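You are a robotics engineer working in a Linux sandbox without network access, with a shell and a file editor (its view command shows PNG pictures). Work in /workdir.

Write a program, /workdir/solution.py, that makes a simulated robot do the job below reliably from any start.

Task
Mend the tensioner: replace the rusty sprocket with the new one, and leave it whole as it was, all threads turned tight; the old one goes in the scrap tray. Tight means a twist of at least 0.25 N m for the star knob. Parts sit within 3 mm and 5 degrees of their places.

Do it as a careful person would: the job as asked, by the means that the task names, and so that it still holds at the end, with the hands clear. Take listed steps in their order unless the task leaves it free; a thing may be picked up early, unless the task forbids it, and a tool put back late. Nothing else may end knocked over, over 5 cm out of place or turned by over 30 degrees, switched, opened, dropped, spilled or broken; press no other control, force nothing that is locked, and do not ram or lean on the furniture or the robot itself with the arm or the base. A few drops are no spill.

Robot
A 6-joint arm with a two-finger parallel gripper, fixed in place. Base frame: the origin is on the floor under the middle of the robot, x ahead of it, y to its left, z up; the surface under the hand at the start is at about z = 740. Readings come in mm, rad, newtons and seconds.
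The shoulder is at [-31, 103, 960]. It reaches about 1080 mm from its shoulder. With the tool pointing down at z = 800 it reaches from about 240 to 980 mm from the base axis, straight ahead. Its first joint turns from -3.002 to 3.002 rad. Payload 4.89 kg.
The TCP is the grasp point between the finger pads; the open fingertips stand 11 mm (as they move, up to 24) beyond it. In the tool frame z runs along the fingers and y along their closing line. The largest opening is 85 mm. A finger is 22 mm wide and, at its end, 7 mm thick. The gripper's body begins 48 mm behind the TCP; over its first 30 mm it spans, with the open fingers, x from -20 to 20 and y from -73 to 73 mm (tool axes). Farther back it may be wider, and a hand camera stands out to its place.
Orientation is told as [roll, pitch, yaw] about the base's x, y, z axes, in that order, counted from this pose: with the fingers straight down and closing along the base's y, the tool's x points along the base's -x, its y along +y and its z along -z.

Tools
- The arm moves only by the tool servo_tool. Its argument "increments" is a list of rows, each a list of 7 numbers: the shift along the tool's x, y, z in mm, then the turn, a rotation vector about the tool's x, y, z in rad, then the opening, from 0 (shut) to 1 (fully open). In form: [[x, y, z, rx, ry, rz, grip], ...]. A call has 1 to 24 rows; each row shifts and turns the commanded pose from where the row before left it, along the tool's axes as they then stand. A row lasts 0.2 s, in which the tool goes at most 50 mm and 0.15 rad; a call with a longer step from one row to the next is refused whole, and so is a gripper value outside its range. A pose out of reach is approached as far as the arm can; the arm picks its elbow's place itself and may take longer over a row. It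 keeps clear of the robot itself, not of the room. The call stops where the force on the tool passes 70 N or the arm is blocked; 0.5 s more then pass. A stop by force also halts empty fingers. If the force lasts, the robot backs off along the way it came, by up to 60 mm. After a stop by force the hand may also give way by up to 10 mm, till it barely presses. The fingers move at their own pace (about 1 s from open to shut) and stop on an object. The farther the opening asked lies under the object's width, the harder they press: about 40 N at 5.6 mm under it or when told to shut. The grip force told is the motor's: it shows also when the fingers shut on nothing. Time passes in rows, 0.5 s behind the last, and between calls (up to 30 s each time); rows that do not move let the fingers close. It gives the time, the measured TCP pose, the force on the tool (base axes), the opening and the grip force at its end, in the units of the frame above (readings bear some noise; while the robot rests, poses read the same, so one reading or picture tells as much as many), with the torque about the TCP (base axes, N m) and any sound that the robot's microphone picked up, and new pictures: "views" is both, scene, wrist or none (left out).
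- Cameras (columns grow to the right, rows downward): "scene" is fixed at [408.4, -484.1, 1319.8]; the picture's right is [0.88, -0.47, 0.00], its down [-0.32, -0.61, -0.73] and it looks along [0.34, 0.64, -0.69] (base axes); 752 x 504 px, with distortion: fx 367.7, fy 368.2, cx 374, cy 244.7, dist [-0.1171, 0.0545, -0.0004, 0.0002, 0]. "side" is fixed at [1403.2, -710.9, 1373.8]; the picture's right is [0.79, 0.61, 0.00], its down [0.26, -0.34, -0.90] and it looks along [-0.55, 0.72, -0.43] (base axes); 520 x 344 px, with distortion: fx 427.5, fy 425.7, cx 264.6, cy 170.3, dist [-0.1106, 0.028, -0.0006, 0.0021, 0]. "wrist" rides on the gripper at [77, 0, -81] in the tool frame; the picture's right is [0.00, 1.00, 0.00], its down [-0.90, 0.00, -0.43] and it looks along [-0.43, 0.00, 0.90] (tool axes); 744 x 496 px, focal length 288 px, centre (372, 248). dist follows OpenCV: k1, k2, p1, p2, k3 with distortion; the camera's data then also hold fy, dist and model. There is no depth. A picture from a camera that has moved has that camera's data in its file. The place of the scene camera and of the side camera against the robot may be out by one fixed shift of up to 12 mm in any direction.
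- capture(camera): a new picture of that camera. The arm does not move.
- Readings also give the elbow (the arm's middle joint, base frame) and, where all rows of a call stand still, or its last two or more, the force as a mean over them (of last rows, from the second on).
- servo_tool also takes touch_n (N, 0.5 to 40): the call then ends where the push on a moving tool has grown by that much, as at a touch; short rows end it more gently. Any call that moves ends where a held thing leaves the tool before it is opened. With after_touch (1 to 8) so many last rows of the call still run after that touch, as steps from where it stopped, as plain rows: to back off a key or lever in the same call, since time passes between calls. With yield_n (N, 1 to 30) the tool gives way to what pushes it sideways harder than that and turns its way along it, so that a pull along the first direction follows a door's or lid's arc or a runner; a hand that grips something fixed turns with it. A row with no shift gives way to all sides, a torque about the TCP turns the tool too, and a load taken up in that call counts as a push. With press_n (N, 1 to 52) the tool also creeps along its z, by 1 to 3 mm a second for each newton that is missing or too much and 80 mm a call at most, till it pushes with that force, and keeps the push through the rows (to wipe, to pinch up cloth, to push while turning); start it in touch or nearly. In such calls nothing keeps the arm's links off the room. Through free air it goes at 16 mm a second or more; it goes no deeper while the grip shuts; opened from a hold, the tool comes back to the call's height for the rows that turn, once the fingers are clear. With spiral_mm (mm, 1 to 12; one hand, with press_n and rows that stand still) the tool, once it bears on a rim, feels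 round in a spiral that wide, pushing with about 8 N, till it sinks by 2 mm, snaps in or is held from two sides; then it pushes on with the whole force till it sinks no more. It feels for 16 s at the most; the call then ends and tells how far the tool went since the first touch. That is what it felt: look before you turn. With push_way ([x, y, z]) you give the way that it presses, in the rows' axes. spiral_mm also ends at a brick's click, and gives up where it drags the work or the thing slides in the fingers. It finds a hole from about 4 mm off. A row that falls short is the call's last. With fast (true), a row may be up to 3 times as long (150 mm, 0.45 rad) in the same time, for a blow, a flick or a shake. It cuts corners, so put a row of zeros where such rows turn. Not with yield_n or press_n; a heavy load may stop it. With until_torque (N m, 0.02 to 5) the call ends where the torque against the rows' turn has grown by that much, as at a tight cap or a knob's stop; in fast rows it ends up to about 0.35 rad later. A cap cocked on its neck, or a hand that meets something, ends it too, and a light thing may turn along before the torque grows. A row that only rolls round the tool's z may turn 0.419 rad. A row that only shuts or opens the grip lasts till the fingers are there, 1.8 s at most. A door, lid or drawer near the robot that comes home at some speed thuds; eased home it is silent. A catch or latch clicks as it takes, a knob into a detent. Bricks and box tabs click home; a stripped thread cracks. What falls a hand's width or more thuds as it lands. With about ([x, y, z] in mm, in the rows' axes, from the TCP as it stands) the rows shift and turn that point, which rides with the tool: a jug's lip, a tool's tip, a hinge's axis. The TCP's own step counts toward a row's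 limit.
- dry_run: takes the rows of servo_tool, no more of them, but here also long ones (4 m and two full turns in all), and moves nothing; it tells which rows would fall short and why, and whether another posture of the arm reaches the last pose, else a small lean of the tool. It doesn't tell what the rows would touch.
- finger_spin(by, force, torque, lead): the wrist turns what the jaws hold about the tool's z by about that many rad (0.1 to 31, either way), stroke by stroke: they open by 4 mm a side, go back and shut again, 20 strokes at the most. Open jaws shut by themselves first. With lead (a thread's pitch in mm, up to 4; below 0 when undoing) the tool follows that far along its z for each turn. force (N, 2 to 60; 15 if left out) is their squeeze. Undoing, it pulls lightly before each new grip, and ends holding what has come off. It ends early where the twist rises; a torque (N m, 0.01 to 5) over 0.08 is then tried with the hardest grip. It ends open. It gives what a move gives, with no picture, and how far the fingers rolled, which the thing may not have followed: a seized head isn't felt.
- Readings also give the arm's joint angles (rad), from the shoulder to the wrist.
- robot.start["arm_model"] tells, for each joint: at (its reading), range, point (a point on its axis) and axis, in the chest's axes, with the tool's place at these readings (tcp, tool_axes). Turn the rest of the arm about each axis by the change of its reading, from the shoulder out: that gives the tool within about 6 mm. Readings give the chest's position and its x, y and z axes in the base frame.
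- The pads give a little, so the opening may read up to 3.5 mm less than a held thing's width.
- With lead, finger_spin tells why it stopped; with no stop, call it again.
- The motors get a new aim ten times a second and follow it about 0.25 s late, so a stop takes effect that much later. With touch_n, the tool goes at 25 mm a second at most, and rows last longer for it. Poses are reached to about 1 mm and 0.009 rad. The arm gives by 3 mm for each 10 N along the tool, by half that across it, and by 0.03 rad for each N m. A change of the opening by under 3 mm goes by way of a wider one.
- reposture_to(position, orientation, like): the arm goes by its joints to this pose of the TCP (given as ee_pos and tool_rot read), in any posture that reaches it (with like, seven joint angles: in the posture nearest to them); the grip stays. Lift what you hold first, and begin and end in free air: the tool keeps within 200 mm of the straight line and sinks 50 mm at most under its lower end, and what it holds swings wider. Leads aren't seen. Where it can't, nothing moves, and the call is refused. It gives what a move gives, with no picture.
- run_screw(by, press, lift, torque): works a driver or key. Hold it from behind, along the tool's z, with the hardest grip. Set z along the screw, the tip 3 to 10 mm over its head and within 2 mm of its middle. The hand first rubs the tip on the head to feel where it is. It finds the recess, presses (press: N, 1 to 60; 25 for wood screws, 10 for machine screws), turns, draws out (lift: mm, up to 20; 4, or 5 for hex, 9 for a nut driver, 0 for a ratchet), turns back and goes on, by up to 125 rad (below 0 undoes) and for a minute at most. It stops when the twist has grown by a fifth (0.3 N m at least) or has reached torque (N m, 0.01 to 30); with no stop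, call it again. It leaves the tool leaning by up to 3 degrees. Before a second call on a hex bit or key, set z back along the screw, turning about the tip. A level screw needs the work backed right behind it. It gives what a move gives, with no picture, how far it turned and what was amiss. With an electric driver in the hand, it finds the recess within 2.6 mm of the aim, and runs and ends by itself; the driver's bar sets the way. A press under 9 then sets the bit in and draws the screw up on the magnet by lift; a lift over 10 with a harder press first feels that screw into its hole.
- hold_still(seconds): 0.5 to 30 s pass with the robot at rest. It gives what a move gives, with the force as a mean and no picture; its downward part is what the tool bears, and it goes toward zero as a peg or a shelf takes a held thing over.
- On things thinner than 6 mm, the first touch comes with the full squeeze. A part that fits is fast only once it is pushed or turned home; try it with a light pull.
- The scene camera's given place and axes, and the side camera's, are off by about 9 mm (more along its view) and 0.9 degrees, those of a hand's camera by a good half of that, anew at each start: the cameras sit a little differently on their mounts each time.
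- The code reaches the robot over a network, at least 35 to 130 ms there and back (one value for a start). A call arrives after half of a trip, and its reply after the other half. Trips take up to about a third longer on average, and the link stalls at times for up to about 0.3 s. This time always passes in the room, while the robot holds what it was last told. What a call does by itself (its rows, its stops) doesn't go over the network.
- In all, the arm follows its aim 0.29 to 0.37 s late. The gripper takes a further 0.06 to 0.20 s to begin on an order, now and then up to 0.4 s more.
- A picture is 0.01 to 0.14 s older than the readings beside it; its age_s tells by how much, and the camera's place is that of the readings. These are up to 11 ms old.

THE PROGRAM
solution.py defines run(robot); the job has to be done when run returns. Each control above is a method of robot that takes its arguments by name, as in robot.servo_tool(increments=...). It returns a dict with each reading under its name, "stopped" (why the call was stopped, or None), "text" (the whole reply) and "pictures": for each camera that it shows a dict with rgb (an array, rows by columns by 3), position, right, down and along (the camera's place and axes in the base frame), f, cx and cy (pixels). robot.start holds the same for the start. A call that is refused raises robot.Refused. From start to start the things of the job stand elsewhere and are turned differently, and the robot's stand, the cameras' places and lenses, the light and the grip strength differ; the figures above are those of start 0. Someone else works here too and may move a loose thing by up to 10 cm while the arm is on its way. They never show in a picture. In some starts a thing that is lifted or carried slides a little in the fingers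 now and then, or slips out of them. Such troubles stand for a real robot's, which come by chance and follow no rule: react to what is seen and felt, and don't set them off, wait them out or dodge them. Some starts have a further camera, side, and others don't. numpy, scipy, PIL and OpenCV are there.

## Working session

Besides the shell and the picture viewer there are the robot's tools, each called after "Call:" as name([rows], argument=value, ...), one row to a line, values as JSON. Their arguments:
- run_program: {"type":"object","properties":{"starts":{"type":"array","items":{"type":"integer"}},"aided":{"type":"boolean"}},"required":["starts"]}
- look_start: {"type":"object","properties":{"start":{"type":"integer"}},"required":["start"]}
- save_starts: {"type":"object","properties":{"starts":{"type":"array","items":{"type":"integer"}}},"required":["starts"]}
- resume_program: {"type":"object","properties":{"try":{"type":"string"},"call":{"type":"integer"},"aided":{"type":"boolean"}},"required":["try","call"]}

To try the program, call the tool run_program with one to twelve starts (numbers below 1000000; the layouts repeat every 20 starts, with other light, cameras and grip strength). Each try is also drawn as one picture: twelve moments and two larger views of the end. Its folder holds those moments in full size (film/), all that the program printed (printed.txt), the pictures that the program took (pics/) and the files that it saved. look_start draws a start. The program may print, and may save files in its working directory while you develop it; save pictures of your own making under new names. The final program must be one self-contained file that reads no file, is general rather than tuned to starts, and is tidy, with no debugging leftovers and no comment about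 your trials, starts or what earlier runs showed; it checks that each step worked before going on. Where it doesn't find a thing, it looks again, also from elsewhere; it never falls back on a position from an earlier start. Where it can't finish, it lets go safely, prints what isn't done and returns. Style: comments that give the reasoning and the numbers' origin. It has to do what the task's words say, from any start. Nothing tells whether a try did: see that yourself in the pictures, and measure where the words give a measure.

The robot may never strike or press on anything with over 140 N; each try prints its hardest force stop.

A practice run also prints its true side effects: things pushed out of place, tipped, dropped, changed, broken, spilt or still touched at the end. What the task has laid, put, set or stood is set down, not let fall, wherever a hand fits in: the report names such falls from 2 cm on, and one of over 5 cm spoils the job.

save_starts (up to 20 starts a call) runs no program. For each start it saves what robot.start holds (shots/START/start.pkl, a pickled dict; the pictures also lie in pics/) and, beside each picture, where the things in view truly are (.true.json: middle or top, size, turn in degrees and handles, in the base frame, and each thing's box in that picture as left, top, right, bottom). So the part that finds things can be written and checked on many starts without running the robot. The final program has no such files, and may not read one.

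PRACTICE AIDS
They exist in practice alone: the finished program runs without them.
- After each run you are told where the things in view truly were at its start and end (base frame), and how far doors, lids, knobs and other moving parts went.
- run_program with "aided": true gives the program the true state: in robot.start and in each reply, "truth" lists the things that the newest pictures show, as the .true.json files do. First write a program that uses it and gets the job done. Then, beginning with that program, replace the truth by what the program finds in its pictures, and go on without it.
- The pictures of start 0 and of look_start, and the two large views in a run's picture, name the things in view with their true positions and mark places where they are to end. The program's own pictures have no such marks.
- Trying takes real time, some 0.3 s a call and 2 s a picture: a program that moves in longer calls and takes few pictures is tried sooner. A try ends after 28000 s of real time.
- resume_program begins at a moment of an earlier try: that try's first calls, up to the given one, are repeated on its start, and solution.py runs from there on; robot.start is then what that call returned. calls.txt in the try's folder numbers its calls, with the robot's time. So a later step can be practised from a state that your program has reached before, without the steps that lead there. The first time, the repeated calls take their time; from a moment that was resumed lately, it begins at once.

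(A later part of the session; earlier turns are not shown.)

```bash
cd /workdir && cat dev/p3.py | head -420
```

```text
# ---------------------------------------------------------------- the job

BENCH_GUESS = 740.0  # from the robot's description; measured once the tensioner is found
NEAR, FAR = 450.0, 960.0  # the hand's radius: nearer, the elbow may meet the robot's own body
TRAVEL = 130.0       # the empty hand's TCP over the bench: its tips then clear the knob by 17 mm
SLIDE = 13.0         # the pads overlap a part by no more, so it cannot slide farther and stay held
CARRY = STUD_TOP + SLIDE + 2  # a carried part's foot over the bench
GAP = 16.0           # the fingers open by this much more than a part's width
TIGHT = 0.42         # N m: well over the 0.25 asked, under the 0.6 at which the pads slip


def at_radius(xy, least, most):
    radius = np.hypot(*xy[:2])
    return np.asarray(xy[:2]) * np.clip(radius, least, most) / radius


def bearing(xy):
    return np.arctan2(xy[1], xy[0])


class Job:
    def __init__(self, robot):
        self.robot, self.arm = robot, Arm(robot)
        self.bench = BENCH_GUESS
        self.frame = None    # the tensioner's frame, on the bench under the axle
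        self.ahead = 0.0     # the hand's usual yaw: across the tensioner, its camera on the robot's side
        self.stack = {OLD, COLLAR, GUARD, KNOB}  # what is, or may be, on the axle
        self.seen = {}       # where the loose things last were
        self.held = None     # the part in the hand
        self.grasp = None    # its pose in the tool's frame
        self.spots = []      # free places for it

    # ------------------------------------------------------------ getting about

    @property
    def axle(self):
        return self.frame[:2, 3]

    def beside(self, along, ahead):
        """A place by its distances from the axle: along the tensioner, and across it away from the robot."""
        return self.axle + along * self.frame[:2, 0] + ahead * heading(self.ahead)

    def seat(self, part):
        """The part's pose when it is mounted."""
        return self.frame @ pose([-GUARD_HOLES[0] if part is GUARD else 0.0, 0.0, part.seat])

    def travel(self, xy, z, yaw, opening=FULL_OPENING):
        """Up, across and down, so that the empty hand passes over all that is on the bench."""
        arm, safe = self.arm, self.bench + TRAVEL
        if arm.aim[2] < safe - 1:
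            arm.go(z=safe, step=20)
        arm.go(xy, max(z, safe), yaw, opening=opening)
        if z < safe:
            arm.go(z=z, step=20)

    def overlook(self, xy, height=200.0):
        """A picture from above with xy in the middle of what the fingers leave free.

        The hand stays on the near side of the instruction card, which leans behind the tensioner.
        """
        forward = heading(self.ahead)
        spot = xy[:2] + 20 * forward
        spot = spot - max(0.0, (spot - self.axle) @ forward - 130) * forward
        self.travel(at_radius(spot, NEAR, FAR - 80), self.bench + height, self.ahead)
        return self.arm.look()

    def obstacles(self, but=None):
        """What stands on the bench, as boxes: pose of the foot, half length, half width, height."""
        boxes = [(self.frame @ pose([-36, 0, 0]), 82, 41, 22),    # the base plate
                 (self.frame @ pose([-125, 0, 0]), 40, 20, 42),   # the adjusting bolt and its bracket
                 (self.frame @ pose([-70, 0, 0]), 9, 9, 70),      # the pin
                 (self.frame, 7, 7, STUD_TOP)]
        standing = [(part, self.seat(part)) for part in self.stack] + list(self.seen.items())
        return boxes + [(at, *part.half, part.height) for part, at in standing if part is not but]

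    def room(self, part, at, yaw):
        """The least gap between the hand, about to grip the part at this pose, and anything else."""
        half = (part.width + GAP) / 2
        # The hand's half widths in x and y at some heights over its fingertips.
        levels = [(0, 11, half + 7), (20, 11, half + 13), (38, 19, half + 24), (60, 20, 68), (75, 20, 73)]
        points = [(sx * x, sy * y, part.tips + z) for z, x, y in levels
                  for sx in (-1, 1) for sy in np.linspace(-1, 1, 9)]
        points = apply(upright(at[:2, 3], at[2, 3], yaw), points)
        return min(np.linalg.norm(np.maximum(np.abs(apply(inverse(box), points)) - size, 0), axis=1).min()
                   for box, *size in self.obstacles(but=part))

    def grip_yaw(self, part, at):
        """Of the yaws that grip the part, the one nearest to the usual that leaves the hand room."""
        period = part.period or np.pi / 12
        base = wrap(yaw_of(at) - self.ahead, period) if part.period else 0.0
        turns = [t for t in base + period * np.arange(-7, 8) if abs(t) < 1.75]
        wrist = wrap(self.ahead - bearing(at[:2, 3]))  # its joint should stay near the middle of its range
        return self.ahead + max(turns, key=lambda t: min(self.room(part, at, self.ahead + t), 15)
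                                - 2 * abs(t) - 0.5 * abs(t + wrist))

    def stays_put(self, part, at):
        """Looks again from 70 mm aside. A drawing on the card is off the level, and so seems to move."""
        arm = self.arm
        aside = heading(arm.aim[5] + np.pi / 2)
        aside = aside * np.copysign(70, aside @ (at[:2, 3] - arm.aim[:2]))
        arm.go(at_radius(arm.aim[:2] + aside, NEAR, FAR - 60), pitch=arm.aim[4])
        again, share = refine(part, arm.look(), at)
        return share > 0.45 and distance(again[:2, 3], at[:2, 3]) < 4

    # ------------------------------------------------------------ finding the tensioner

    def find_tensioner(self):
        """Looks with the hand's camera at whatever any camera shows that may be the guard."""
        arm, level, height = self.arm, self.bench + GUARD.seat, self.bench + 290
        views = [View(picture, camera_pose(picture)) for name, picture in self.robot.start["pictures"].items()
                 if name != "wrist"] + [arm.look()]
        hints = [at[:2, 3] for view in views for at in box_guesses(GUARD, view, level)[:3]]
        hints = [xy for xy in hints if NEAR < np.hypot(*xy) < FAR]
        # Hints on which several cameras agree come first; the card shows yellow guards too.
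        hints = sorted(hints, key=lambda xy: np.hypot(*xy) - 1000 * sum(distance(xy, o) < 70 for o in hints))
        for hint in hints + [650 * heading(t) for t in (0, -0.6, -1.2, 0.6, 1.2)]:
            # Till the tensioner is sure, the hand stays high and near the robot, and only leans to look.
            for angle in np.linspace(bearing(arm.aim), bearing(hint), 5)[1:-1]:
                if abs(bearing(hint) - angle) > 0.3:
                    arm.move(520 * heading(angle), height, angle)
            spot = 520 * heading(bearing(hint))
            lean = np.arctan2(np.hypot(*hint) - 440, 330) - 0.35  # the camera itself leans by 0.45 rad
            if arm.move(spot, height, bearing(hint), -max(lean, 0), FULL_OPENING):
                continue
            view = arm.look()
            for guess in box_guesses(GUARD, view, level)[:3]:
                guard, share = refine(GUARD, view, guess, 10.0, (10, 6, 3, 2))
                if (share > 0.5 and NEAR < np.hypot(*guard[:2, 3]) < FAR and self.stays_put(GUARD, guard)
                        and self.measure(facing_axle(view, guard))):
                    return
        raise Trouble("the tensioner is nowhere to be seen")

    def measure(self, guard):
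        """Fits guard, knob and the hand camera's mount together, to pictures from all round.

        The mount is given to some 5 mm only, and the parts' holes leave less than 1 mm of play.
        """
        arm = self.arm
        across = np.copysign(np.pi / 2, heading(yaw_of(guard) + np.pi / 2) @ guard[:2, 3])
        middle, views = apply(guard, [10, 0, 0])[:2], []
        # Turn, height, lean and stand-off. Turning shows the mount's offset across the tool, leaning
        # that along it; no edge lies along the pixel rows, where it would snap to them.
        for turned, height, lean, back in ((0.2, 200, 0, 20), (1.75, 135, 0, 0), (0.8, 150, -0.45, 30),
                                           (-0.25, 130, 0, -10), (-0.9, 170, 0.35, -70), (-1.75, 135, 0, 0)):
            yaw = yaw_of(guard) + across + turned
            arm.go(middle - back * heading(yaw), self.bench + height, yaw, lean)
            views.append(arm.look())
        mount_play = [6, 6, 6, 0.012, 0.012, 0.012]
        guard, = fit([(GUARD.shape, guard, [15, 15, 10, 0, 0, 0.1])], views, (24, 16, 10, 6, 3), mount_play)
        on_guard = guard @ pose([GUARD_HOLES[0], 0, GUARD.height])
        knobs = [refine(KNOB, views[3], nudged(on_guard, [0, 0, 0, 0, 0, t]), 1.0, (3, 2))
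                 for t in np.arange(3) * KNOB.period / 3]
        knob = max(knobs, key=lambda f: f[1])[0]
        guard, knob = fit([(GUARD.shape, guard, [3, 3, 3, 0, 0, 0.05]), (KNOB.shape, knob, [3, 3, 3, 0, 0, 0.2])],
                          views, (3, 2, 2), mount_play)
        for part, at in ((GUARD, guard), (KNOB, knob)):
            if np.median([support(part.shape, at, view) for view in views]) < 0.6:
                return False
        arm.mount = views[0].mount
        self.bench = guard[2, 3] - GUARD.seat
        self.frame = upright(knob[:2, 3], self.bench, yaw_of(guard))
        self.ahead = yaw_of(guard) + across
        return True

    # ------------------------------------------------------------ finding loose things

    def sightings(self, part, view, centre, half):
        """The poses near centre at which this picture shows the part, on the bench or in the tray."""
        others = [(box, size) for box, *size in self.obstacles(but=part) if size[0] != TRAY_HALF]
        found = []
        for level in (0.0, TRAY_FLOOR) if part is OLD else (0.0,):
            for at in detect(part, view, centre, self.bench + level, half):
                taken = any(np.all(np.abs(apply(inverse(box), at[:3, 3])[:2]) < size[:2]) for box, size in others)
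                if part is TRAY or (not taken and self.in_tray(at) == (level > 0)):
                    found.append(at)
        return found

    def in_tray(self, at):
        return TRAY in self.seen and np.abs(apply(inverse(self.seen[TRAY]), at[:3, 3])[:2]).max() < TRAY_HALF - 8

    def find(self, part):
        """Looks for a loose thing where it last was, then all over the bench near the tensioner."""
        last = [self.seen[part][:2, 3]] if part in self.seen else []
        around = [self.beside(*place) for place in
                  ((80, 60), (80, -130), (-180, -130), (-180, 60), (300, 60), (300, -130))]
        for xy in last + around:
            for at in self.sightings(part, self.overlook(xy), xy, 220):
                if part is TRAY or (last and distance(at[:2, 3], last[0]) < 5) or self.stays_put(part, at):
                    self.seen[part] = at
                    return at
        raise Trouble(f"the {part.name} is not in sight")

    def free_spots(self, part):
        """Poses with bare bench around part and hand, nearest to the axle first, and away from the card."""
        along = self.frame[:2, 0]
        for place in ((-20, -110), (-200, -110), (180, -110), (-20, -200)):
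            centre = self.beside(*place)
            rgb, valid, places = self.overlook(centre, 230).plan("rgb", centre, self.bench, 240, 2.0)
            light = cv2.GaussianBlur(rgb.mean(axis=2), (0, 0), 0.8)
            steps = cv2.morphologyEx(light, cv2.MORPH_GRADIENT, np.ones((3, 3))) > 0.16
            tinted = cv2.blur(np.ptp(rgb, axis=2), (3, 3)) > 0.15 * light
            bare = np.pad(valid & ~steps & ~tinted & (light > 0.5), 1)
            gap = 2.0 * cv2.distanceTransform(bare.astype(np.uint8), cv2.DIST_L2, 5)[1:-1, 1:-1]
            # An oblong part needs that gap at both its ends as well.
            ends = (part.half[0] - part.half[1]) * np.outer((-1, 0, 1), along) / 2.0
            gap = np.min([cv2.warpAffine(gap, np.c_[np.eye(2), end], gap.shape[::-1]) for end in ends], axis=0)
            spots = []
            for xy in sorted(places[::4, ::4][gap[::4, ::4] > part.half[1] + 38], key=lambda xy: distance(xy, self.axle)):
                at = upright(xy, self.bench, yaw_of(self.frame))
                if (NEAR < np.hypot(*xy) < FAR - 100 and (xy - self.axle) @ heading(self.ahead) < 0
                        and all(distance(xy, spot[:2, 3]) > 80 for spot in spots) and len(spots) < 3
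                        and self.room(part, at, self.grip_yaw(part, at)) > 20):
                    spots.append(at)
            if spots:
                return spots
        raise Trouble(f"there is no free place for the {part.name}")

    # ------------------------------------------------------------ gripping and carrying

    def grip_height(self, part, at):
        return at[2, 3] + part.tips + tip_reach(part.width)

    def surround(self, part, at, yaw):
        """Lowers the open fingers round the part."""
        self.arm.settle(at[:2, 3], self.arm.aim[2], yaw, within=0.6)
        if self.arm.lower(self.grip_height(part, at), touch=8):
            raise Trouble(f"the fingers met something on their way down to the {part.name}")

    def grip(self, part, at):
        """Shuts the fingers on the part, which is at this pose, and notes how it sits in them."""
        self.arm.fingers(0.0)
        if not self.arm.holds(part):
            self.arm.fingers(part.width + GAP)
            raise Trouble(f"the fingers did not find the {part.name}")
        self.held, self.grasp = part, inverse(self.arm.tool) @ at
        self.grasp[1, 3] = 0.0  # the fingers centre it
        self.seen.pop(part, None)
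        self.stack.discard(part)

    def see_grasp(self):
        """Measures anew how the held knob or guard sits in the fingers: it may have slid down or tipped."""
        view, part = self.arm.look(), self.held
        at = self.foot()
        at = max((nudged(at, [0, 0, -down, 0, 0, t]) for down in np.arange(-3, SLIDE, 1.5)
                  for t in (np.arange(6) * KNOB.period / 6 if part is KNOB else [0])),
                 key=lambda at: support(part.shape, at, view))
        level = pose(at[:3, 3], view.tool[:3, :3])
        shape = [Carried(edge, inverse(level) @ at) for edge in part.shape]
        play = [1, 0.3, 2, 0, 0.01, 0.1] if part is KNOB else [2, 0.3, 3, 0, 0.05, 0.02]
        moved, = fit([(shape, level, play)], [view], (5, 3, 2, 2))
        self.note("grasp", part.name, (inverse(view.tool) @ moved)[:3, 3] - self.grasp[:3, 3], support(shape, moved, view))
        if support(shape, moved, view) > 0.6:
            self.grasp = inverse(view.tool) @ moved @ inverse(level) @ at

    def foot(self):
        """The held part's pose in the base frame."""
        return self.arm.tool @ self.grasp

    def hand_for(self, at, yaw):
        """The TCP's place at which the held part has the place of at, with the hand at this yaw."""
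        return at[:3, 3] - turn(yaw * UP) @ FINGERS_DOWN @ self.grasp[:3, 3]

    def check_hold(self):
        part = self.held
        if not self.arm.holds(part):
            self.held, self.seen[part] = None, upright(self.arm.state[:2], self.bench)
            if distance(self.arm.state, self.axle) < 40:
                self.stack.add(part)
            raise Trouble(f"the {part.name} has left the fingers")

    def carry(self, **goal):
        stopped = self.arm.move(**goal)
        self.check_hold()
        if stopped:
            raise Trouble(f"the {self.held.name} is in the way of something")

    def bring_over(self, at, yaw):
        """Lifts the held part over the stud's height and takes it across to above at."""
        place = self.hand_for(upright(at[:2, 3], self.bench + CARRY), yaw)
        if self.arm.aim[2] < place[2] - 1:
            self.carry(z=place[2], step=6)
        self.carry(xy=place, z=place[2], yaw=yaw, step=25)

    def let_go(self):
        self.arm.fingers(self.held.width + GAP)
        self.held = None
        self.arm.go(z=self.bench + TRAVEL, step=12)

    def set_down(self, at, yaw):
        """Lowers the held part till it touches the level of at, and lets it go there."""
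        part = self.held
        self.bring_over(at, yaw)
        self.arm.lower(self.hand_for(at, yaw)[2] - 6, touch=4)
        self.check_hold()
        if not -5 < self.foot()[2, 3] - at[2, 3] < SLIDE:
            raise Trouble(f"the {part.name} does not come to rest where it should")
        self.seen[part] = upright(self.foot()[:2, 3], at[2, 3], yaw_of(self.foot()))
        self.let_go()

    def pick_up(self, part):
        """Grips a loose part. It is looked at from close by last of all, as it may have been moved."""
        at = self.find(part)
        for _ in range(4):
            yaw = self.grip_yaw(part, at)
            self.travel(at[:2, 3], self.grip_height(part, at) + 36, yaw, part.width + GAP)
            near = self.sightings(part, self.arm.look(), at[:2, 3], 15)
            if near and distance(near[0][:2, 3], at[:2, 3]) < 4:
                at = near[0]
                self.surround(part, at, yaw + wrap(yaw_of(at) - yaw, part.period) if part.period else yaw)
                return self.grip(part, at)
            at = self.find(part)
        raise Trouble(f"the {part.name} is not where it was seen")

    # ------------------------------------------------------------ taking apart

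    def on_axle(self, part):
        """The part's pose if it is topmost on the axle, on its seat or higher; else None."""
        arm, seat = self.arm, self.seat(part)
        if not part.period:
            # Steel on steel hardly shows in a picture, so the fingertips feel for it on both sides of the stud.
            tips = tip_reach(15.0)
            self.travel(self.axle, self.bench + STUD_TOP + part.height + tips + 5, self.ahead, 15.0)
            arm.settle(self.axle, arm.aim[2], within=0.8)
            touched = arm.lower(seat[2, 3] + part.height + tips - 5, touch=4)
            foot = arm.state[2] - tips - part.height
            self.note("probe", part.name, touched, foot - seat[2, 3])
            return upright(self.axle, foot) if touched and foot > seat[2, 3] - 2.5 else None
        self.travel(self.beside(0, 8), self.bench + TRAVEL - 10, self.ahead)
        view = arm.look()
        turns = np.arange(4) * KNOB.period / 4 if part is KNOB else [0]
        at = max((nudged(seat, [0, 0, up, 0, 0, t]) for up in (0, 3, 6, 9) for t in turns),
                 key=lambda at: support(part.shape, at, view))
        play = [0.2, 0.2, 4, 0, 0, 0.3] if part is KNOB else [1, 0.5, 2, 0, 0.03, 0.02]
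        at, = fit([(part.shape, at, play)], [view], (5, 3, 2, 2))
        self.note("on axle", part.name, at[:3, 3] - seat[:3, 3], support(part.shape, at, view))
        return at if support(part.shape, at, view) > 0.5 and distance(at[:2, 3], seat[:2, 3]) < 2.5 else None

    def reach_axle(self, part, at):
        """Puts the open fingers round a part on the axle."""
        yaw = self.grip_yaw(part, at) if part is GUARD else self.ahead
        yaw += wrap(yaw_of(at) - yaw, part.period) if part.period else 0.0
        z = self.grip_height(part, at)
        if part.period:
            self.travel(at[:2, 3], z + 24, yaw, part.width + GAP)
        else:
            self.arm.go(z=z + 24, opening=part.width + GAP, step=12)
        self.surround(part, at, yaw)

    def reach_knob(self):
        """Puts the open fingers round the knob on its stud; returns its pose and its height over its seat."""
        at = self.on_axle(KNOB)
        if at is None:
            raise Trouble("the star knob is not on its stud")
        self.reach_axle(KNOB, at)
        return at, at[2, 3] - self.seat(KNOB)[2, 3]

    def unscrew(self):
        """Turns the knob off its stud, and ends holding it."""
        arm = self.arm
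        for _ in range(8):
            at, risen = self.reach_knob()
            stopped = arm.spin(by=-31, force=20, torque=1.0 if risen < 2 else 0.3, lead=-PITCH)
            if stopped and not arm.holds(KNOB):
                # The last thread catches unless the knob is pulled: 3 mm are 10 N on the arm's spring.
                self.note("pull stroke")
                self.reach_knob()
                arm.fingers(0.0)
                z = arm.state[2]
                arm.move(z=z + 3)
                arm.move(yaw=arm.aim[5] + 1.2)
                arm.move(z=z + 6)
                if arm.state[2] < z + 4:
                    arm.move(z=z)
                    arm.fingers(KNOB.width + GAP)
            if arm.holds(KNOB):
                self.grip(KNOB, upright(self.axle, arm.state[2] - KNOB.tips - tip_reach(KNOB.width), arm.state[5]))
                return self.see_grasp()
        raise Trouble("the star knob does not come off")

    def get(self, part):
        """Ends holding the part, from the axle if it is on there, else from the bench."""
        if self.held is part:
            return self.check_hold()
        at = self.on_axle(part) if part in self.stack else None
        if at is None:
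            self.stack.discard(part)
            self.pick_up(part)
        elif part is KNOB:
            self.unscrew()
        else:
            self.reach_axle(part, at)
            self.grip(part, at)

    def put_aside(self, part):
        if self.held is not part:
            self.spots = self.free_spots(part)
        self.get(part)
        self.spots = self.spots[1:] + self.spots[:1]  # so that a second attempt goes elsewhere
        spot = self.spots[-1]
        self.set_down(spot, self.yaw_for(spot) if part is GUARD else self.grip_yaw(part, spot))
        self.find(part)

    def yaw_for(self, at):
        """The hand's yaw at which the held part has the yaw of at."""
        return self.arm.state[5] + wrap(yaw_of(at) - yaw_of(self.foot()))

    def scrap(self):
        if self.held is not OLD:
            self.find(TRAY)
            if OLD in self.stack or not self.in_tray(self.find(OLD)):
                self.get(OLD)
        if self.held is OLD:
            for _ in range(4):
                tray = self.seen[TRAY][:2, 3]
                # A tray at the end of the arm's reach has 30 mm of play around the sprocket.
                spot = upright(at_radius(tray, 0, max(FAR - 20, np.hypot(*tray) - 22)), self.bench + TRAY_FLOOR)
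                self.bring_over(spot, self.ahead)
                now = self.sightings(TRAY, self.arm.look(), tray, 150)
```

```bash
cd /workdir && sed -n 420,600p dev/p3.py; cat dev/tail.py; cat dev/ev.py; cat dev/lib.py; cat dev/mont.py
```

```text
                now = self.sightings(TRAY, self.arm.look(), tray, 150)
                if not now or distance(now[0][:2, 3], tray) < 8:
                    break
                self.seen[TRAY] = now[0]
            self.set_down(spot, self.ahead)
        self.find(TRAY)
        if not self.in_tray(self.find(OLD)):
            raise Trouble("the rusty sprocket is not in the tray")

    # ------------------------------------------------------------ putting together

    def insert(self, part):
        """Lowers the part over the stud till it bears on its seat (the knob: on its thread)."""
        arm = self.arm
        self.get(part)
        seat = nudged(self.seat(part), [0, 0, THREAD if part is KNOB else 0, 0, 0, 0])
        self.bring_over(seat, self.yaw_for(seat) if part is GUARD else self.ahead)
        if part.period:
            self.see_grasp()
        yaw = self.yaw_for(seat) if part is GUARD else self.ahead
        place = self.hand_for(seat, yaw)
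        arm.settle(place, place[2] + self.bench + CARRY - 4 - seat[2, 3], yaw)
        arm.lower(place[2] - 4, touch=6)
        self.check_hold()
        if self.foot()[2, 3] > seat[2, 3] + 2:
            arm.feel_in()
            self.check_hold()
            if part.period:
                self.see_grasp()
        # A round part may have slid unseen; well down over the stud it is safe to let go in any case.
        self.note("seated", part.name, self.foot()[:3, 3] - seat[:3, 3])
        if self.foot()[2, 3] > (seat[2, 3] + 2.5 if part.period else self.bench + STUD_TOP - 8):
            raise Trouble(f"the {part.name} does not go down over the stud")
        self.stack.add(part)

    def mount(self, part):
        self.insert(part)
        self.let_go()
        at = self.on_axle(part)
        if at is None or at[2, 3] > self.seat(part)[2, 3] + 2:
            raise Trouble(f"the {part.name} is not on its seat")

    def screw_down(self):
        """Puts the knob on and turns it till it stops on the guard."""
        self.insert(KNOB)
        self.held, risen = None, THREAD + 2
        while risen > 1.5:
            stopped = self.arm.spin(by=31, force=15, torque=TIGHT, lead=PITCH)
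            before, (_, risen) = risen, self.reach_knob()
            if risen > 1.5 and (stopped or risen > before - 1):
                raise Trouble("the star knob does not run down its thread")

    def tighten(self):
        """Turns the knob on in small steps till the wrist, at rest, reads the twist that is wanted."""
        arm = self.arm
        self.reach_knob()
        if not arm.spin(by=13, force=15, torque=TIGHT, lead=PITCH):
            raise Trouble("the star knob does not get tight")
        self.reach_knob()
        arm.fingers(0.0)
        twists = []
        while len(twists) < 40 and max(twists, default=0) < TIGHT:
            arm.move(yaw=arm.aim[5] - 0.015)
            twists.append(arm.reading["moment"][2])
        self.note("twist", twists)
        arm.fingers(KNOB.width + GAP)
        if max(twists) < 0.32:  # the 0.25 asked and three times the reading's noise
            raise Trouble("the star knob is not tight")

    def inspect(self):
        """A last look at all that the job has to leave, which also takes the hand clear."""
        for part in (KNOB, GUARD):
            at = self.on_axle(part)
            if at is None or at[2, 3] > self.seat(part)[2, 3] + 2:
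                raise Trouble(f"the {part.name} is not seen on its seat")
        self.scrap()

    # ------------------------------------------------------------ the whole

    def note(self, *what):
        pass

    def steps(self):
        return [("find the tensioner", self.find_tensioner),
                ("find the new sprocket", partial(self.find, NEW)),
                ("find the scrap tray", partial(self.find, TRAY)),
                *[(f"take the {part.name} off", partial(self.put_aside, part)) for part in (KNOB, GUARD, COLLAR)],
                ("put the rusty sprocket in the scrap tray", self.scrap),
                *[(f"put the {part.name} on", partial(self.mount, part)) for part in (NEW, COLLAR, GUARD)],
                ("screw the star knob on", self.screw_down),
                ("tighten the star knob", self.tighten),
                ("check the result", self.inspect)]

    def give_up(self):
        """Sets down whatever is held, and takes the hand clear."""
        arm = self.arm
        if self.held is not None and arm.holds(self.held):
            if self.spots:
                with suppress(Trouble):
                    self.bring_over(self.spots[0], arm.aim[5])
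            arm.lower(self.bench + 20)
        arm.fingers(min(arm.reading["gripper_width"] + GAP, FULL_OPENING))
        arm.move(z=max(arm.aim[2], self.bench + 200), step=12)


def attempt(step, tries=5):
    for _ in range(tries):
        try:
            step()
            return True
        except Trouble as trouble:
            print(f"Trouble: {trouble}.")
    return False


def run(robot):
    job = Job(robot)
    steps = job.steps()
    try:
        while steps and attempt(steps[0][1]):
            steps.pop(0)
    except robot.Refused as refusal:
        print(f"The robot refused a call: {refusal}")
    if steps:
        job.give_up()
        print("Not done: " + "; ".join(name for name, _ in steps) + ".")
    else:
        print("The tensioner has its new sprocket and is tight; the rusty one is in the scrap tray.")


# ======== development wrapper (not part of the final program)
import pickle, traceback, inspect, time, builtins
np.set_printoptions(precision=2,suppress=True,linewidth=200)
LOG=open('log.txt','w')
def log(*a): builtins.print(*a,file=LOG,flush=True)
def print(*a): log(*a); builtins.print(*a)
class Spy:
    def __init__(s,robot):
        s.r=robot; s.start=robot.start; s.Refused=robot.Refused; s.n=0; s.last=robot.start; s.job=None; s.views=[]
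    def who(s):
        return '>'.join(f.function for f in inspect.stack(0)[2:][::-1] if f.function not in ('send','picture','look','go','run','do','_run','attempt','call','<module>','<listcomp>','main','_run_module_as_main','_run_code','move','travel'))[-70:]
    def __getattr__(s,name):
        f=getattr(s.r,name)
        def call(**kw):
            rep=f(**kw); s.n+=1
            if name=='capture':
                pic={k:v for k,v in rep['pictures'][kw['camera']].items() if k!='rgb'}
                j=s.job
                s.views.append(dict(n=s.n,who=s.who(),pic=pic,cam=kw['camera'],ee_pos=s.last['ee_pos'],tool_rot=s.last['tool_rot'],width=s.last['gripper_width'],truth=rep.get('truth'),
                    mount=j and j.arm.mount,frame=j and j.frame,held=j and j.held and j.held.name,grasp=j and j.grasp,seen=j and {p.name:a for p,a in j.seen.items()},
                    stack=j and [p.name for p in j.stack],bench=j and j.bench,ahead=j and j.ahead))
                cv2.imwrite(f'v{s.n:03d}.png',rep['pictures'][kw['camera']]['rgb'][:,:,::-1],[cv2.IMWRITE_PNG_COMPRESSION,3])
                log(f'#{s.n} PIC',s.who())
            elif 'ee_pos' in rep:
                s.last=rep
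                extra=[l for l in rep['text'].split('\n') if not l.startswith(('clock','ee_pos','tool_rot','force','mean force','moment','gripper_w','grip_f','joint','elbow','chest','stopped','strokes'))]
                log(f'#{s.n} {rep["clock"]}',s.who()[-40:],rep['ee_pos'],rep['tool_rot'],'F',rep['force'],'Mz',rep['moment'][2],'w',rep['gripper_width'],rep['grip_force'],(rep['stopped'] or '').replace('the force on the tool changed by as much as was asked','touch').split('; the commanded')[0][:200],extra or '')
            return rep
        return call
Job.note=lambda s,*w: log('NOTE',*w)
_init=Job.__init__
def _init2(s,robot):
    _init(s,robot); robot.job=s
Job.__init__=_init2
_measure=Job.measure
def _measure2(s,g):
    ok=_measure(s,g)
    if ok:
        y=np.round(yaw_of(s.frame)/(np.pi/4))*np.pi/4; uv=turn(-y*UP)@s.frame[:3,3]
        log('NOTE frame err u,v,z,deg',wrap(uv[:2],10),round(s.bench-740,2),round(np.degrees(yaw_of(s.frame)-y),2),'mount',s.arm.mount[:3,3])
    else: log('NOTE measure failed')
    return ok
Job.measure=_measure2
_run=run
def run(robot):
    spy=Spy(robot)
    try: _run(spy)
    except Exception: print('CRASH',traceback.format_exc()[-600:])
    pickle.dump(spy.views,open('views.pkl','wb'))
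import pickle,sys,glob,os,numpy as np
sys.path.insert(0,'dev')
from core import *
np.set_printoptions(precision=1,suppress=True,linewidth=200)
H={p.name:p.height for p in (KNOB,GUARD,COLLAR,OLD,NEW)}
for d in sys.argv[1:]:
    V=pickle.load(open(d+'/views.pkl','rb')); out=[]; last={}
    for v in V:
        for t in v['truth'] or []:
            if 'centre' not in t: continue
            n=t['name']; c=np.array(t['centre'])
            if n==v['held']:
                T=tool_pose(v); g=apply(inverse(T),c)
                if n in last and last[n][0]=='h' and np.abs(g-last[n][1]).max()>1.8: out.append(f"#{v['n']} slide {n} {g-last[n][1]} tilt {t['tilt']}")
                last[n]=('h',g)
            else:
                if n in last and last[n][0]=='b' and np.abs(c-last[n][1]).max()>3 and not (n=='star knob' and np.abs(c-last[n][1])[:2].max()<3): out.append(f"#{v['n']} moved {n} {c-last[n][1]} {v['who'][-22:]}")
                if t['tilt']>3 and (n not in last or last[n][0]!='b' or np.abs(c-last[n][1]).max()>3): out.append(f"#{v['n']} TILT {n} {c} {t['tilt']}")
                last[n]=('b',c)
    print(os.path.basename(d),'; '.join(out))
import pickle,sys,glob,os,re,numpy as np,cv2
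sys.path.insert(0,'/workdir/dev')
from core import *
np.set_printoptions(precision=2,suppress=True,linewidth=200)
PARTS={p.name:p for p in (KNOB,GUARD,COLLAR,OLD,NEW,TRAY)}
def views(d): return pickle.load(open(d+'/views.pkl','rb'))
def view(d,v):
    pic=dict(v['pic']); pic['rgb']=cv2.imread(f"{d}/v{v['n']:03d}.png")[:,:,::-1]
    return View(pic,v['mount'],tool_pose(v),v['width'])
def truth(v,name):
    for t in v['truth'] or []:
        if t['name']==name: return t
import sys
from PIL import Image, ImageDraw
# usage: mont.py out cols scale [crop l,t,r,b | -] files...
import os
if os.path.exists(sys.argv[1]): os.remove(sys.argv[1])
out,cols,scale,crop=sys.argv[1],int(sys.argv[2]),float(sys.argv[3]),sys.argv[4]
ims=[]
for f in sys.argv[5:]:
    im=Image.open(f).convert('RGB')
    if crop!='-': im=im.crop(tuple(map(int,crop.split(','))))
    im=im.resize((int(im.width*scale),int(im.height*scale)),Image.LANCZOS)
    ImageDraw.Draw(im).text((3,3),f[-38:],fill=(255,0,255))
    ims.append(im)
w=max(i.width for i in ims);h=max(i.height for i in ims)
W=Image.new('RGB',(w*cols,h*((len(ims)+cols-1)//cols)))
for i,im in enumerate(ims): W.paste(im,((i%cols)*w,(i//cols)*h))
W.save(out)
```

```bash
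cd /workdir && python3 dev/ev.py runs/015*; for d in runs/015*; do echo == $d; grep NOTE $d/log.txt | cut -c1-150; done | head -230
```

```text
015_start12 #93 moved chain guard [  39. -177.  -46.] ut_aside>find>overlook; #114 moved spacer collar [ 76. -79. -46.] ut_aside>find>overlook; #167 moved new sprocket [-116.    4.   26.] >pick_up>find>overlook; #193 moved spacer collar [-76.  80.  46.] >pick_up>find>overlook
015_start15 #125 moved chain guard [-153.  -11.  -46.] ut_aside>find>overlook; #145 moved spacer collar [ -18. -151.  -46.] ut_aside>find>overlook; #197 moved new sprocket [124. 162.  26.] >pick_up>find>overlook; #221 moved spacer collar [ 18. 151.  46.] >pick_up>find>overlook
015_start16 #91 moved chain guard [-153.  -18.  -46.] ut_aside>find>overlook; #112 moved spacer collar [ -11. -126.  -46.] ut_aside>find>overlook; #168 moved new sprocket [-73. 113.  26.] >pick_up>find>overlook; #194 moved spacer collar [ 11. 126.  46.] >pick_up>find>overlook
015_start17 #108 moved chain guard [-191.   81.  -46.] ut_aside>find>overlook; #128 moved spacer collar [-94. 139. -46.] ut_aside>find>overlook; #180 moved new sprocket [159.  22.  26.] >pick_up>find>overlook; #200 moved spacer collar [  94. -140.   46.] >pick_up>find>overlook
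015_start18 #109 moved chain guard [-114.  -48.  -46.] ut_aside>find>overlook; #130 moved spacer collar [  52. -160.  -46.] ut_aside>find>overlook; #184 moved new sprocket [ 34. 125.  26.] >pick_up>find>overlook; #210 moved spacer collar [-51. 160.  46.] >pick_up>find>overlook
015_start19 #99 moved chain guard [  38. -177.  -46.] ut_aside>find>overlook; #120 moved spacer collar [-132.   -8.  -46.] ut_aside>find>overlook; #171 moved new sprocket [-69.  69.  26.] >pick_up>find>overlook; #192 moved spacer collar [132.   7.  46.] >pick_up>find>overlook
015_start20 #119 moved chain guard [  37. -168.  -46.] ut_aside>find>overlook; #138 moved spacer collar [-132.   -8.  -46.] ut_aside>find>overlook; #236 moved new sprocket [-94.  42.  26.] >pick_up>find>overlook; #263 moved spacer collar [132.   7.  46.] >pick_up>find>overlook
015_start21 #103 moved chain guard [-154.  -17.  -46.] ut_aside>find>overlook; #125 moved spacer collar [  13. -112.  -46.] ut_aside>find>overlook; #178 moved new sprocket [-88. 209.  26.] >pick_up>find>overlook; #204 moved spacer collar [-13. 112.  46.] >pick_up>find>overlook
015_start22 #91 moved chain guard [-162.   -2.  -46.] ut_aside>find>overlook; #115 moved spacer collar [-100. -136.  -46.] ut_aside>find>overlook; #174 moved new sprocket [-120.    7.   26.] >pick_up>find>overlook; #177 moved spacer collar [-15.  51.   0.] unt>insert>get>pick_up; #208 moved spacer collar [115.  85.  46.] >pick_up>find>overlook
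015_start23 #117 moved chain guard [ -92. -109.  -46.] ut_aside>find>overlook; #139 moved spacer collar [ 84. -93. -46.] ut_aside>find>overlook; #194 moved new sprocket [-87.   8.  26.] >pick_up>find>overlook; #214 moved spacer collar [-84.  93.  46.] >pick_up>find>overlook
015_start4 #91 moved chain guard [  39. -177.  -46.] ut_aside>find>overlook; #110 moved spacer collar [ 76. -80. -46.] ut_aside>find>overlook; #161 moved new sprocket [-129.   21.   26.] >pick_up>find>overlook; #184 moved spacer collar [-76.  79.  46.] >pick_up>find>overlook
015_start6 #104 moved chain guard [-141. -141.  -46.] ut_aside>find>overlook; #122 moved spacer collar [  -5. -116.  -46.] ut_aside>find>overlook; #174 moved new sprocket [-92. -18.  26.] >pick_up>find>overlook
== runs/015_start12
NOTE frame err u,v,z,deg [-0.05  0.13] -0.03 -0.07 mount [ 82.04   4.94 -84.84]
NOTE on axle star knob [-0.27 -0.24  0.06] 0.87
NOTE on axle star knob [-0.17 -0.41  0.01] 0.8350515463917526
NOTE on axle star knob [-0.19 -0.34  3.23] 0.8910891089108911
NOTE on axle star knob [-0.22 -0.44  7.11] 0.8514851485148515
NOTE grasp star knob [ 0.17 -0.11  1.58] 0.7922077922077922
NOTE on axle chain guard [-0.17 -0.29  0.17] 0.9603960396039604
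NOTE probe spacer collar True -0.687580730093373
NOTE probe rusty sprocket True -0.2875807300933957
NOTE seated new sprocket [-0.08 -0.81  0.2 ]
NOTE probe new sprocket True -0.5875807300933502
NOTE seated spacer collar [-0.06  0.13  0.1 ]
NOTE probe spacer collar True -0.8875807300934184
NOTE grasp chain guard [ 0.41 -0.15 -0.28] 0.9795918367346939
NOTE seated chain guard [-0.29  0.32  0.08]
NOTE on axle chain guard [-0.31  0.28  0.3 ] 0.9587628865979382
== runs/015_start15
NOTE frame err u,v,z,deg [-0.09  0.16] 0.4 0.61 mount [ 77.85   3.58 -81.2 ]
NOTE on axle star knob [-0.02 -0.08 -0.3 ] 0.77
NOTE on axle star knob [ 0.09  0.07 -0.41] 0.8191489361702128
NOTE on axle star knob [0.23 0.18 2.77] 0.84
NOTE on axle star knob [0.09 0.16 6.65] 0.8235294117647058
NOTE on axle star knob [-0.08 -0.01  8.73] 0.86
NOTE pull stroke
NOTE on axle star knob [ 0.03 -0.06  9.02] 0.8181818181818182
NOTE grasp star knob [0.54 0.26 0.59] 0.7625
NOTE on axle chain guard [-0.19 -0.06  0.03] 0.9479166666666666
NOTE probe spacer collar True -1.0145147838384219
NOTE probe rusty sprocket True -1.1145147838384446
NOTE seated new sprocket [-0.31  0.16  0.3 ]
NOTE probe new sprocket True -1.0145147838384219
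NOTE seated spacer collar [ 0.37  0.21 -0.1 ]
NOTE probe spacer collar True -1.2145147838384673
NOTE grasp chain guard [ 0.    0.16 -0.51] 0.9803921568627451
NOTE seated chain guard [ 0.02  0.29 -0.19]
NOTE on axle chain guard [-0.06  0.1   0.16] 0.9405940594059405
== runs/015_start16
NOTE frame err u,v,z,deg [-0.01  0.07] -0.23 0.11 mount [ 81.58   1.89 -85.68]
NOTE on axle star knob [ 0.04  0.11 -1.11] 0.8333333333333334
NOTE on axle star knob [ 0.24  0.   -0.77] 0.8571428571428571
NOTE on axle star knob [0.3  0.15 2.55] 0.8787878787878788
NOTE on axle star knob [ 0.22 -0.15  6.06] 0.8846153846153846
NOTE grasp star knob [-2.02  0.06  1.68] 0.7738095238095238
NOTE on axle chain guard [-0.24 -0.3   0.38] 0.9306930693069307
NOTE probe spacer collar True -0.487490191712709
NOTE probe rusty sprocket True 7.2125098082873365
NOTE seated new sprocket [-0.08 -0.23 -0.3 ]
NOTE probe new sprocket True -0.28749019171266355
NOTE seated spacer collar [0.04 0.1  0.1 ]
NOTE probe spacer collar True -0.3874901917126863
NOTE grasp chain guard [-0.12 -0.07 -0.49] 0.9607843137254902
NOTE seated chain guard [-0.41 -0.18  0.08]
NOTE on axle chain guard [-0.08 -0.37  0.28] 0.9411764705882353
== runs/015_start17
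NOTE frame err u,v,z,deg [ 0.3  -0.17] 0.0 -0.05 mount [ 78.3    0.84 -88.89]
NOTE on axle star knob [ 0.45  0.   -0.83] 0.79
NOTE on axle star knob [ 0.24 -0.12 -1.  ] 0.8163265306122449
NOTE on axle star knob [ 0.21 -0.12  2.74] 0.8163265306122449
NOTE on axle star knob [ 0.34 -0.26  6.36] 0.8229166666666666
NOTE on axle star knob [0.04 0.1  8.44] 0.8514851485148515
NOTE grasp star knob [-0.26  0.04  1.17] 0.8701298701298701
NOTE on axle chain guard [ 0.11 -0.   -0.11] 0.9583333333333334
NOTE probe spacer collar True -0.7144248651812859
NOTE probe rusty sprocket True -0.7144248651812859
NOTE seated new sprocket [-0.46 -0.13  0.2 ]
NOTE probe new sprocket True -0.8144248651813086
NOTE seated spacer collar [ 0.16 -0.18 -0.  ]
NOTE probe spacer collar True -0.7144248651812859
NOTE grasp chain guard [-0.11  0.06 -0.02] 0.9603960396039604
NOTE seated chain guard [ 0.06 -0.29 -0.08]
NOTE on axle chain guard [ 0.19 -0.14 -0.03] 0.9175257731958762
== runs/015_start18
NOTE frame err u,v,z,deg [-0.15  0.12] 0.19 -0.25 mount [ 80.23   4.56 -84.3 ]
NOTE on axle star knob [ 0.07 -0.45 -0.2 ] 0.8333333333333334
NOTE on axle star knob [-0.21 -0.45  0.18] 0.826530612244898
NOTE on axle star knob [-0.18 -0.29  3.54] 0.8144329896907216
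NOTE on axle star knob [-0.09 -0.39  6.89] 0.82
NOTE on axle star knob [-0.26 -0.57  8.92] 0.900990099009901
NOTE grasp star knob [ 0.33 -0.09  0.85] 0.8
NOTE on axle chain guard [0.08 0.03 0.31] 0.9411764705882353
NOTE probe spacer collar True -0.7990372902448826
NOTE probe rusty sprocket True -0.7990372902448826
NOTE seated new sprocket [-0.15  0.25  0.1 ]
NOTE probe new sprocket True -0.7990372902448826
NOTE seated spacer collar [ 0.25 -0.15 -0.2 ]
NOTE probe spacer collar True -0.7990372902448826
NOTE grasp chain guard [-0.03 -0.21 -0.05] 0.96
NOTE seated chain guard [-0.18 -0.34 -0.35]
NOTE on axle chain guard [-0.07 -0.41  0.17] 0.9509803921568627
== runs/015_start19
NOTE frame err u,v,z,deg [-0.2   0.12] -0.5 -0.02 mount [ 75.31   3.43 -80.71]
NOTE on axle star knob [ 0.03 -0.25 -0.26] 0.7857142857142857
NOTE on axle star knob [-0.17 -0.22 -0.36] 0.8061224489795918
NOTE on axle star knob [ 0.07 -0.05  3.09] 0.7835051546391752
NOTE on axle star knob [ 0.16 -0.23  6.58] 0.8041237113402062
NOTE on axle star knob [-0.    0.07  8.75] 0.7575757575757576
NOTE grasp star knob [-0.07 -0.   -0.89] 0.7866666666666666
NOTE on axle chain guard [ 0.15 -0.08 -0.2 ] 0.9393939393939394
NOTE probe spacer collar True -0.11554316774822837
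NOTE probe rusty sprocket True -0.015543167748205633
NOTE seated new sprocket [-0.58 -0.45  0.1 ]
NOTE probe new sprocket True -0.015543167748205633
NOTE seated spacer collar [ 0.12 -0.18  0.1 ]
NOTE probe spacer collar True -0.2155431677482511
NOTE grasp chain guard [ 0.06 -0.04 -0.15] 0.9595959595959596
NOTE seated chain guard [ 0.41 -0.47 -0.15]
NOTE on axle chain guard [ 0.12 -0.18  0.3 ] 0.9489795918367347
== runs/015_start20
NOTE frame err u,v,z,deg [-0.21  0.19] -0.27 -0.14 mount [ 87.56  -3.17 -84.86]
NOTE on axle star knob [-0.03 -0.28 -0.46] 0.8421052631578947
NOTE on axle star knob [-0.12 -0.17 -0.48] 0.8571428571428571
NOTE on axle star knob [ 0.06 -0.14  2.83] 0.801980198019802
NOTE on axle star knob [ 0.05 -0.17  6.45] 0.8415841584158416
NOTE on axle star knob [-0.06 -0.2   8.49] 0.82
NOTE pull stroke
NOTE on axle star knob [ 0.05 -0.01  8.46] 0.8571428571428571
NOTE grasp star knob [-0.56 -0.04  1.04] 0.8095238095238095
NOTE on axle chain guard [-0.18 -0.28  0.34] 0.9595959595959596
NOTE probe spacer collar True -0.5427196062429402
NOTE probe rusty sprocket True -0.4427196062429175
NOTE seated new sprocket [-0.3  -0.91 -0.09]
NOTE probe new sprocket True 8.857280393757037
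NOTE probe new sprocket True -0.24271960624287203
NOTE seated new sprocket [-0.24 -0.66 -0.44]
NOTE probe new sprocket True -0.14271960624296298
NOTE seated spacer collar [ 0.04 -0.49 -0.11]
NOTE probe spacer collar True -0.5427196062429402
NOTE grasp chain guard [-0.07  0.04  6.79] 0.9702970297029703
NOTE seated chain guard [ 0.11 -0.02 -0.49]
NOTE on axle chain guard [-0.01  0.04  0.35] 0.9607843137254902
== runs/015_start21
NOTE frame err u,v,z,deg [-0.08  0.03] 0.27 -0.08 mount [ 77.98  -1.07 -78.23]
NOTE on axle star knob [ 0.2   0.3  -0.88] 0.8172043010752689
NOTE on axle star knob [ 0.17  0.49 -1.23] 0.8387096774193549
NOTE on axle star knob [0.22 0.21 2.39] 0.9134615384615384
NOTE on axle star knob [-0.05  0.22  5.99] 0.875
NOTE grasp star knob [-0.78  0.08  1.58] 0.7682926829268293
NOTE on axle chain guard [ 0.01 -0.06  0.24] 0.9494949494949495
NOTE probe spacer collar True -1.1864096182827097
NOTE probe rusty sprocket True -0.8864096182826415
NOTE seated new sprocket [-0.24 -0.03  0.2 ]
NOTE probe new sprocket True -0.7864096182826188
NOTE seated spacer collar [0.22 0.02 0.  ]
NOTE probe spacer collar True -1.086409618282687
NOTE grasp chain guard [ 0.22  0.13 -0.44] 0.8888888888888888
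NOTE seated chain guard [-0.11  0.47 -0.06]
NOTE on axle chain guard [-0.25  0.24  0.17] 0.9504950495049505
== runs/015_start22
NOTE frame err u,v,z,deg [-0.18  0.06] -0.07 -0.3 mount [ 75.03   5.98 -84.86]
NOTE on axle star knob [ 0.25 -0.01 -0.57] 0.8235294117647058
NOTE on axle star knob [ 0.21  0.07 -0.68] 0.82
NOTE on axle star knob [0.26 0.01 2.59] 0.8
NOTE on axle star knob [0.03 0.12 6.89] 0.7938144329896907
NOTE grasp star knob [-0.34  0.23  1.92] 0.8354430379746836
NOTE on axle chain guard [0.09 0.16 0.17] 0.9479166666666666
NOTE probe spacer collar True -0.8457442242937532
NOTE probe rusty sprocket True -0.3457442242937532
NOTE seated new sprocket [-0.15  0.32  0.  ]
NOTE probe new sprocket True -0.44574422429366223
NOTE seated spacer collar [0.53 0.51 0.  ]
NOTE probe spacer collar True -0.545744224293685
NOTE grasp chain guard [ 0.26 -0.13 -0.59] 0.9702970297029703
NOTE seated chain guard [-0.32  0.04  0.09]
NOTE on axle chain guard [-0.36  0.23  0.24] 0.9285714285714286
== runs/015_start23
NOTE frame err u,v,z,deg [0.05 0.  ] 0.05 -0.03 mount [ 72.35   4.15 -75.73]
NOTE on axle star knob [ 0.02  0.23 -0.73] 0.7551020408163265
NOTE on axle star knob [ 0.01  0.07 -0.41] 0.8
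NOTE on axle star knob [-0.02  0.07  3.12] 0.7920792079207921
NOTE on axle star knob [-0.01  0.06  6.7 ] 0.801980198019802
NOTE on axle star knob [ 0.01 -0.13  8.77] 0.7628865979381443
NOTE pull stroke
NOTE on axle star knob [-0.26 -0.01  8.92] 0.75
NOTE grasp star knob [ 0.34  0.07 -0.11] 0.7945205479452054
NOTE on axle chain guard [0.11 0.2  0.  ] 0.9479166666666666
NOTE probe spacer collar True -0.8640916978337145
NOTE probe rusty sprocket True -0.5640916978336463
NOTE seated new sprocket [-0.05 -0.33  0.2 ]
NOTE probe new sprocket True -0.6640916978336691
NOTE seated spacer collar [ 0.34 -0.06 -0.4 ]
NOTE probe spacer collar True -0.9640916978337373
NOTE grasp chain guard [-0.11  0.04 -0.05] 0.97
NOTE seated chain guard [ 0.36 -0.02 -0.34]
NOTE on axle chain guard [0.31 0.16 0.01] 0.9278350515463918
== runs/015_start4
NOTE frame err u,v,z,deg [0.04 0.13] 0.49 0.32 mount [ 79.27   3.19 -77.78]
NOTE on axle star knob [ 0.31  0.24 -1.03] 0.8041237113402062
NOTE on axle star knob [ 0.4   0.28 -0.98] 0.8631578947368421
NOTE on axle star knob [0.51 0.22 2.3 ] 0.8061224489795918
NOTE on axle star knob [0.09 0.21 6.03] 0.8118811881188119
NOTE grasp star knob [-1.04  0.35  1.46] 0.7297297297297297
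NOTE on axle chain guard [0.09 0.11 0.09] 0.9603960396039604
NOTE probe spacer collar True -1.106254307699487
NOTE probe rusty sprocket True -1.2062543076995098
NOTE seated new sprocket [0.37 0.21 0.  ]
NOTE probe new sprocket True -1.2062543076995098
NOTE seated spacer collar [-0.06 -0.04 -0.2 ]
NOTE probe spacer collar True -1.2062543076995098
NOTE grasp chain guard [-0.18  0.15 -0.34] 0.93
NOTE seated chain guard [ 0.03 -0.08  0.14]
NOTE on axle chain guard [-0.19 -0.2   0.08] 0.9705882352941176
== runs/015_start6
NOTE frame err u,v,z,deg [-0.07  0.01] 0.12 -0.39 mount [ 74.57   4.89 -73.76]
NOTE on axle star knob [-0.12 -0.02 -0.83] 0.801980198019802
NOTE on axle star knob [-0.09 -0.06 -0.92] 0.8061224489795918
NOTE on axle star knob [ 0.21 -0.17  2.26] 0.8469387755102041
NOTE on axle star knob [ 0.11 -0.24  5.99] 0.8316831683168316
NOTE on axle star knob [-0.4   0.07  8.4 ] 0.8155339805825242
NOTE grasp star knob [ 0.19 -0.09  1.6 ] 0.75
NOTE on axle chain guard [0.01 0.   0.21] 0.9603960396039604
NOTE probe spacer collar True -0.7345317110609813
NOTE probe rusty sprocket True -0.6345317110609585
NOTE seated new sprocket [-0.48 -0.24  0.29]
NOTE probe new sprocket True -0.5345317110610495
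NOTE seated spacer collar [-0.52 -0.23  0.  ]
NOTE probe spacer collar True -0.834531711061004
NOTE grasp chain guard [-0.14 -0.02 -0.2 ] 0.8979591836734694
NOTE seated chain guard [-0.23  0.42 -0.3 ]
NOTE on axle chain guard [-0.22  0.04  0.16] 0.9306930693069307
```

```bash
cd /workdir && grep -n -B8 -A14 "probe rusty" runs/015_start16/log.txt | cut -c1-230
```

```text
121-#113 385.2 scrap>find>overlook [834.3, -25.9, 939.9] [0.0, -0.002, 0.783] F [0.5, -0.4, 0.6] Mz -0.02 w 85.4 0.0  
122-#114 PIC scrap>find>overlook
123-#115 387.9 scrap>get>on_axle [615.9, 123.1, 871.0] [-0.002, -0.005, 0.783] F [0.5, 0.0, 0.3] Mz 0.0 w 14.7 0.1  
124-#116 389.0 scrap>get>on_axle [615.8, 123.1, 865.7] [0.0, -0.005, 0.783] F [0.2, 0.0, -0.6] Mz 0.0 w 14.7 0.0  
125-#117 390.1 scrap>get>on_axle>settle [615.9, 123.1, 865.7] [-0.002, -0.005, 0.783] F [0.1, 0.1, 0.0] Mz 0.0 w 14.7 0.1  
126-#118 391.2 scrap>get>on_axle>settle [616.1, 121.0, 866.0] [0.0, -0.005, 0.783] F [0.8, -0.4, 1.1] Mz 0.05 w 14.7 0.0  
127-#119 392.3 scrap>get>on_axle>settle [615.2, 120.3, 864.5] [-0.002, -0.005, 0.783] F [0.8, -0.1, 1.0] Mz 0.0 w 14.7 0.1  
128-#120 396.5 scrap>get>on_axle>lower [616.0, 119.0, 817.7] [0.0, -0.005, 0.783] F [-0.8, 0.1, -0.4] Mz -0.03 w 14.7 0.2 stopped in row 18: touch 
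129:NOTE probe rusty sprocket True 7.2125098082873365
130-#121 397.8 scrap>get>reach_axle [616.2, 119.3, 830.8] [0.0, -0.005, 0.783] F [0.6, -0.6, 0.0] Mz 0.01 w 49.7 0.0  
131-#122 398.9 scrap>get>reach_axle>surround>settle [616.2, 119.3, 830.7] [0.0, -0.005, 0.783] F [0.0, 0.1, -0.4] Mz 0.01 w 49.7 0.0  
132-#123 399.9 scrap>get>reach_axle>surround>settle [615.4, 119.9, 830.7] [0.0, -0.005, 0.783] F [-0.1, 0.1, 0.8] Mz 0.01 w 49.7 0.0  
133-#124 402.4 scrap>get>reach_axle>surround>lower [615.9, 120.2, 806.1] [0.0, -0.005, 0.783] F [0.2, -0.3, -0.6] Mz 0.02 w 49.7 0.0  
134-#125 404.4 scrap>get>grip>fingers [615.9, 120.3, 806.2] [0.0, -0.005, 0.783] F [0.8, 0.0, 0.2] Mz 0.02 w 33.3 36.5  
135-#126 407.3 scrap>bring_over>carry [615.5, 119.1, 863.2] [0.0, -0.005, 0.782] F [0.2, 0.6, -2.6] Mz 0.0 w 33.3 36.8  
136-#127 410.4 scrap>bring_over>carry [821.0, -43.4, 864.0] [0.0, -0.005, 0.782] F [-0.1, 0.2, -1.8] Mz 0.02 w 33.3 35.9  
137-#128 PIC scrap
138-#129 411.9 scrap>set_down>bring_over>carry [820.9, -43.2, 864.2] [0.0, -0.005, 0.782] F [-0.2, -0.6, -1.2] Mz 0.04 w 33.3 36.4  
139-#130 417.4 scrap>set_down>lower [820.0, -44.2, 791.5] [0.0, -0.005, 0.782] F [0.4, -0.8, -1.9] Mz 0.01 w 33.3 36.7  
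140-#131 419.0 scrap>set_down>lower [821.3, -43.8, 784.4] [0.0, -0.005, 0.784] F [0.4, 0.1, -1.8] Mz -0.03 w 33.3 37.0 stopped in row 5: touch 
141-#132 421.1 scrap>set_down>let_go>fingers [821.3, -43.9, 784.1] [-0.001, -0.005, 0.782] F [-0.2, -0.3, -0.6] Mz -0.01 w 50.1 0.0  
142-#133 423.6 scrap>set_down>let_go [820.7, -43.7, 870.1] [-0.001, -0.005, 0.782] F [-0.1, 0.7, 0.3] Mz -0.02 w 50.1 0.1  
143-#134 424.9 scrap>find>overlook [836.1, -30.1, 938.5] [-0.002, -0.005, 0.784] F [0.3, -0.4, -0.6] Mz 0.0 w 84.8 0.1  
```

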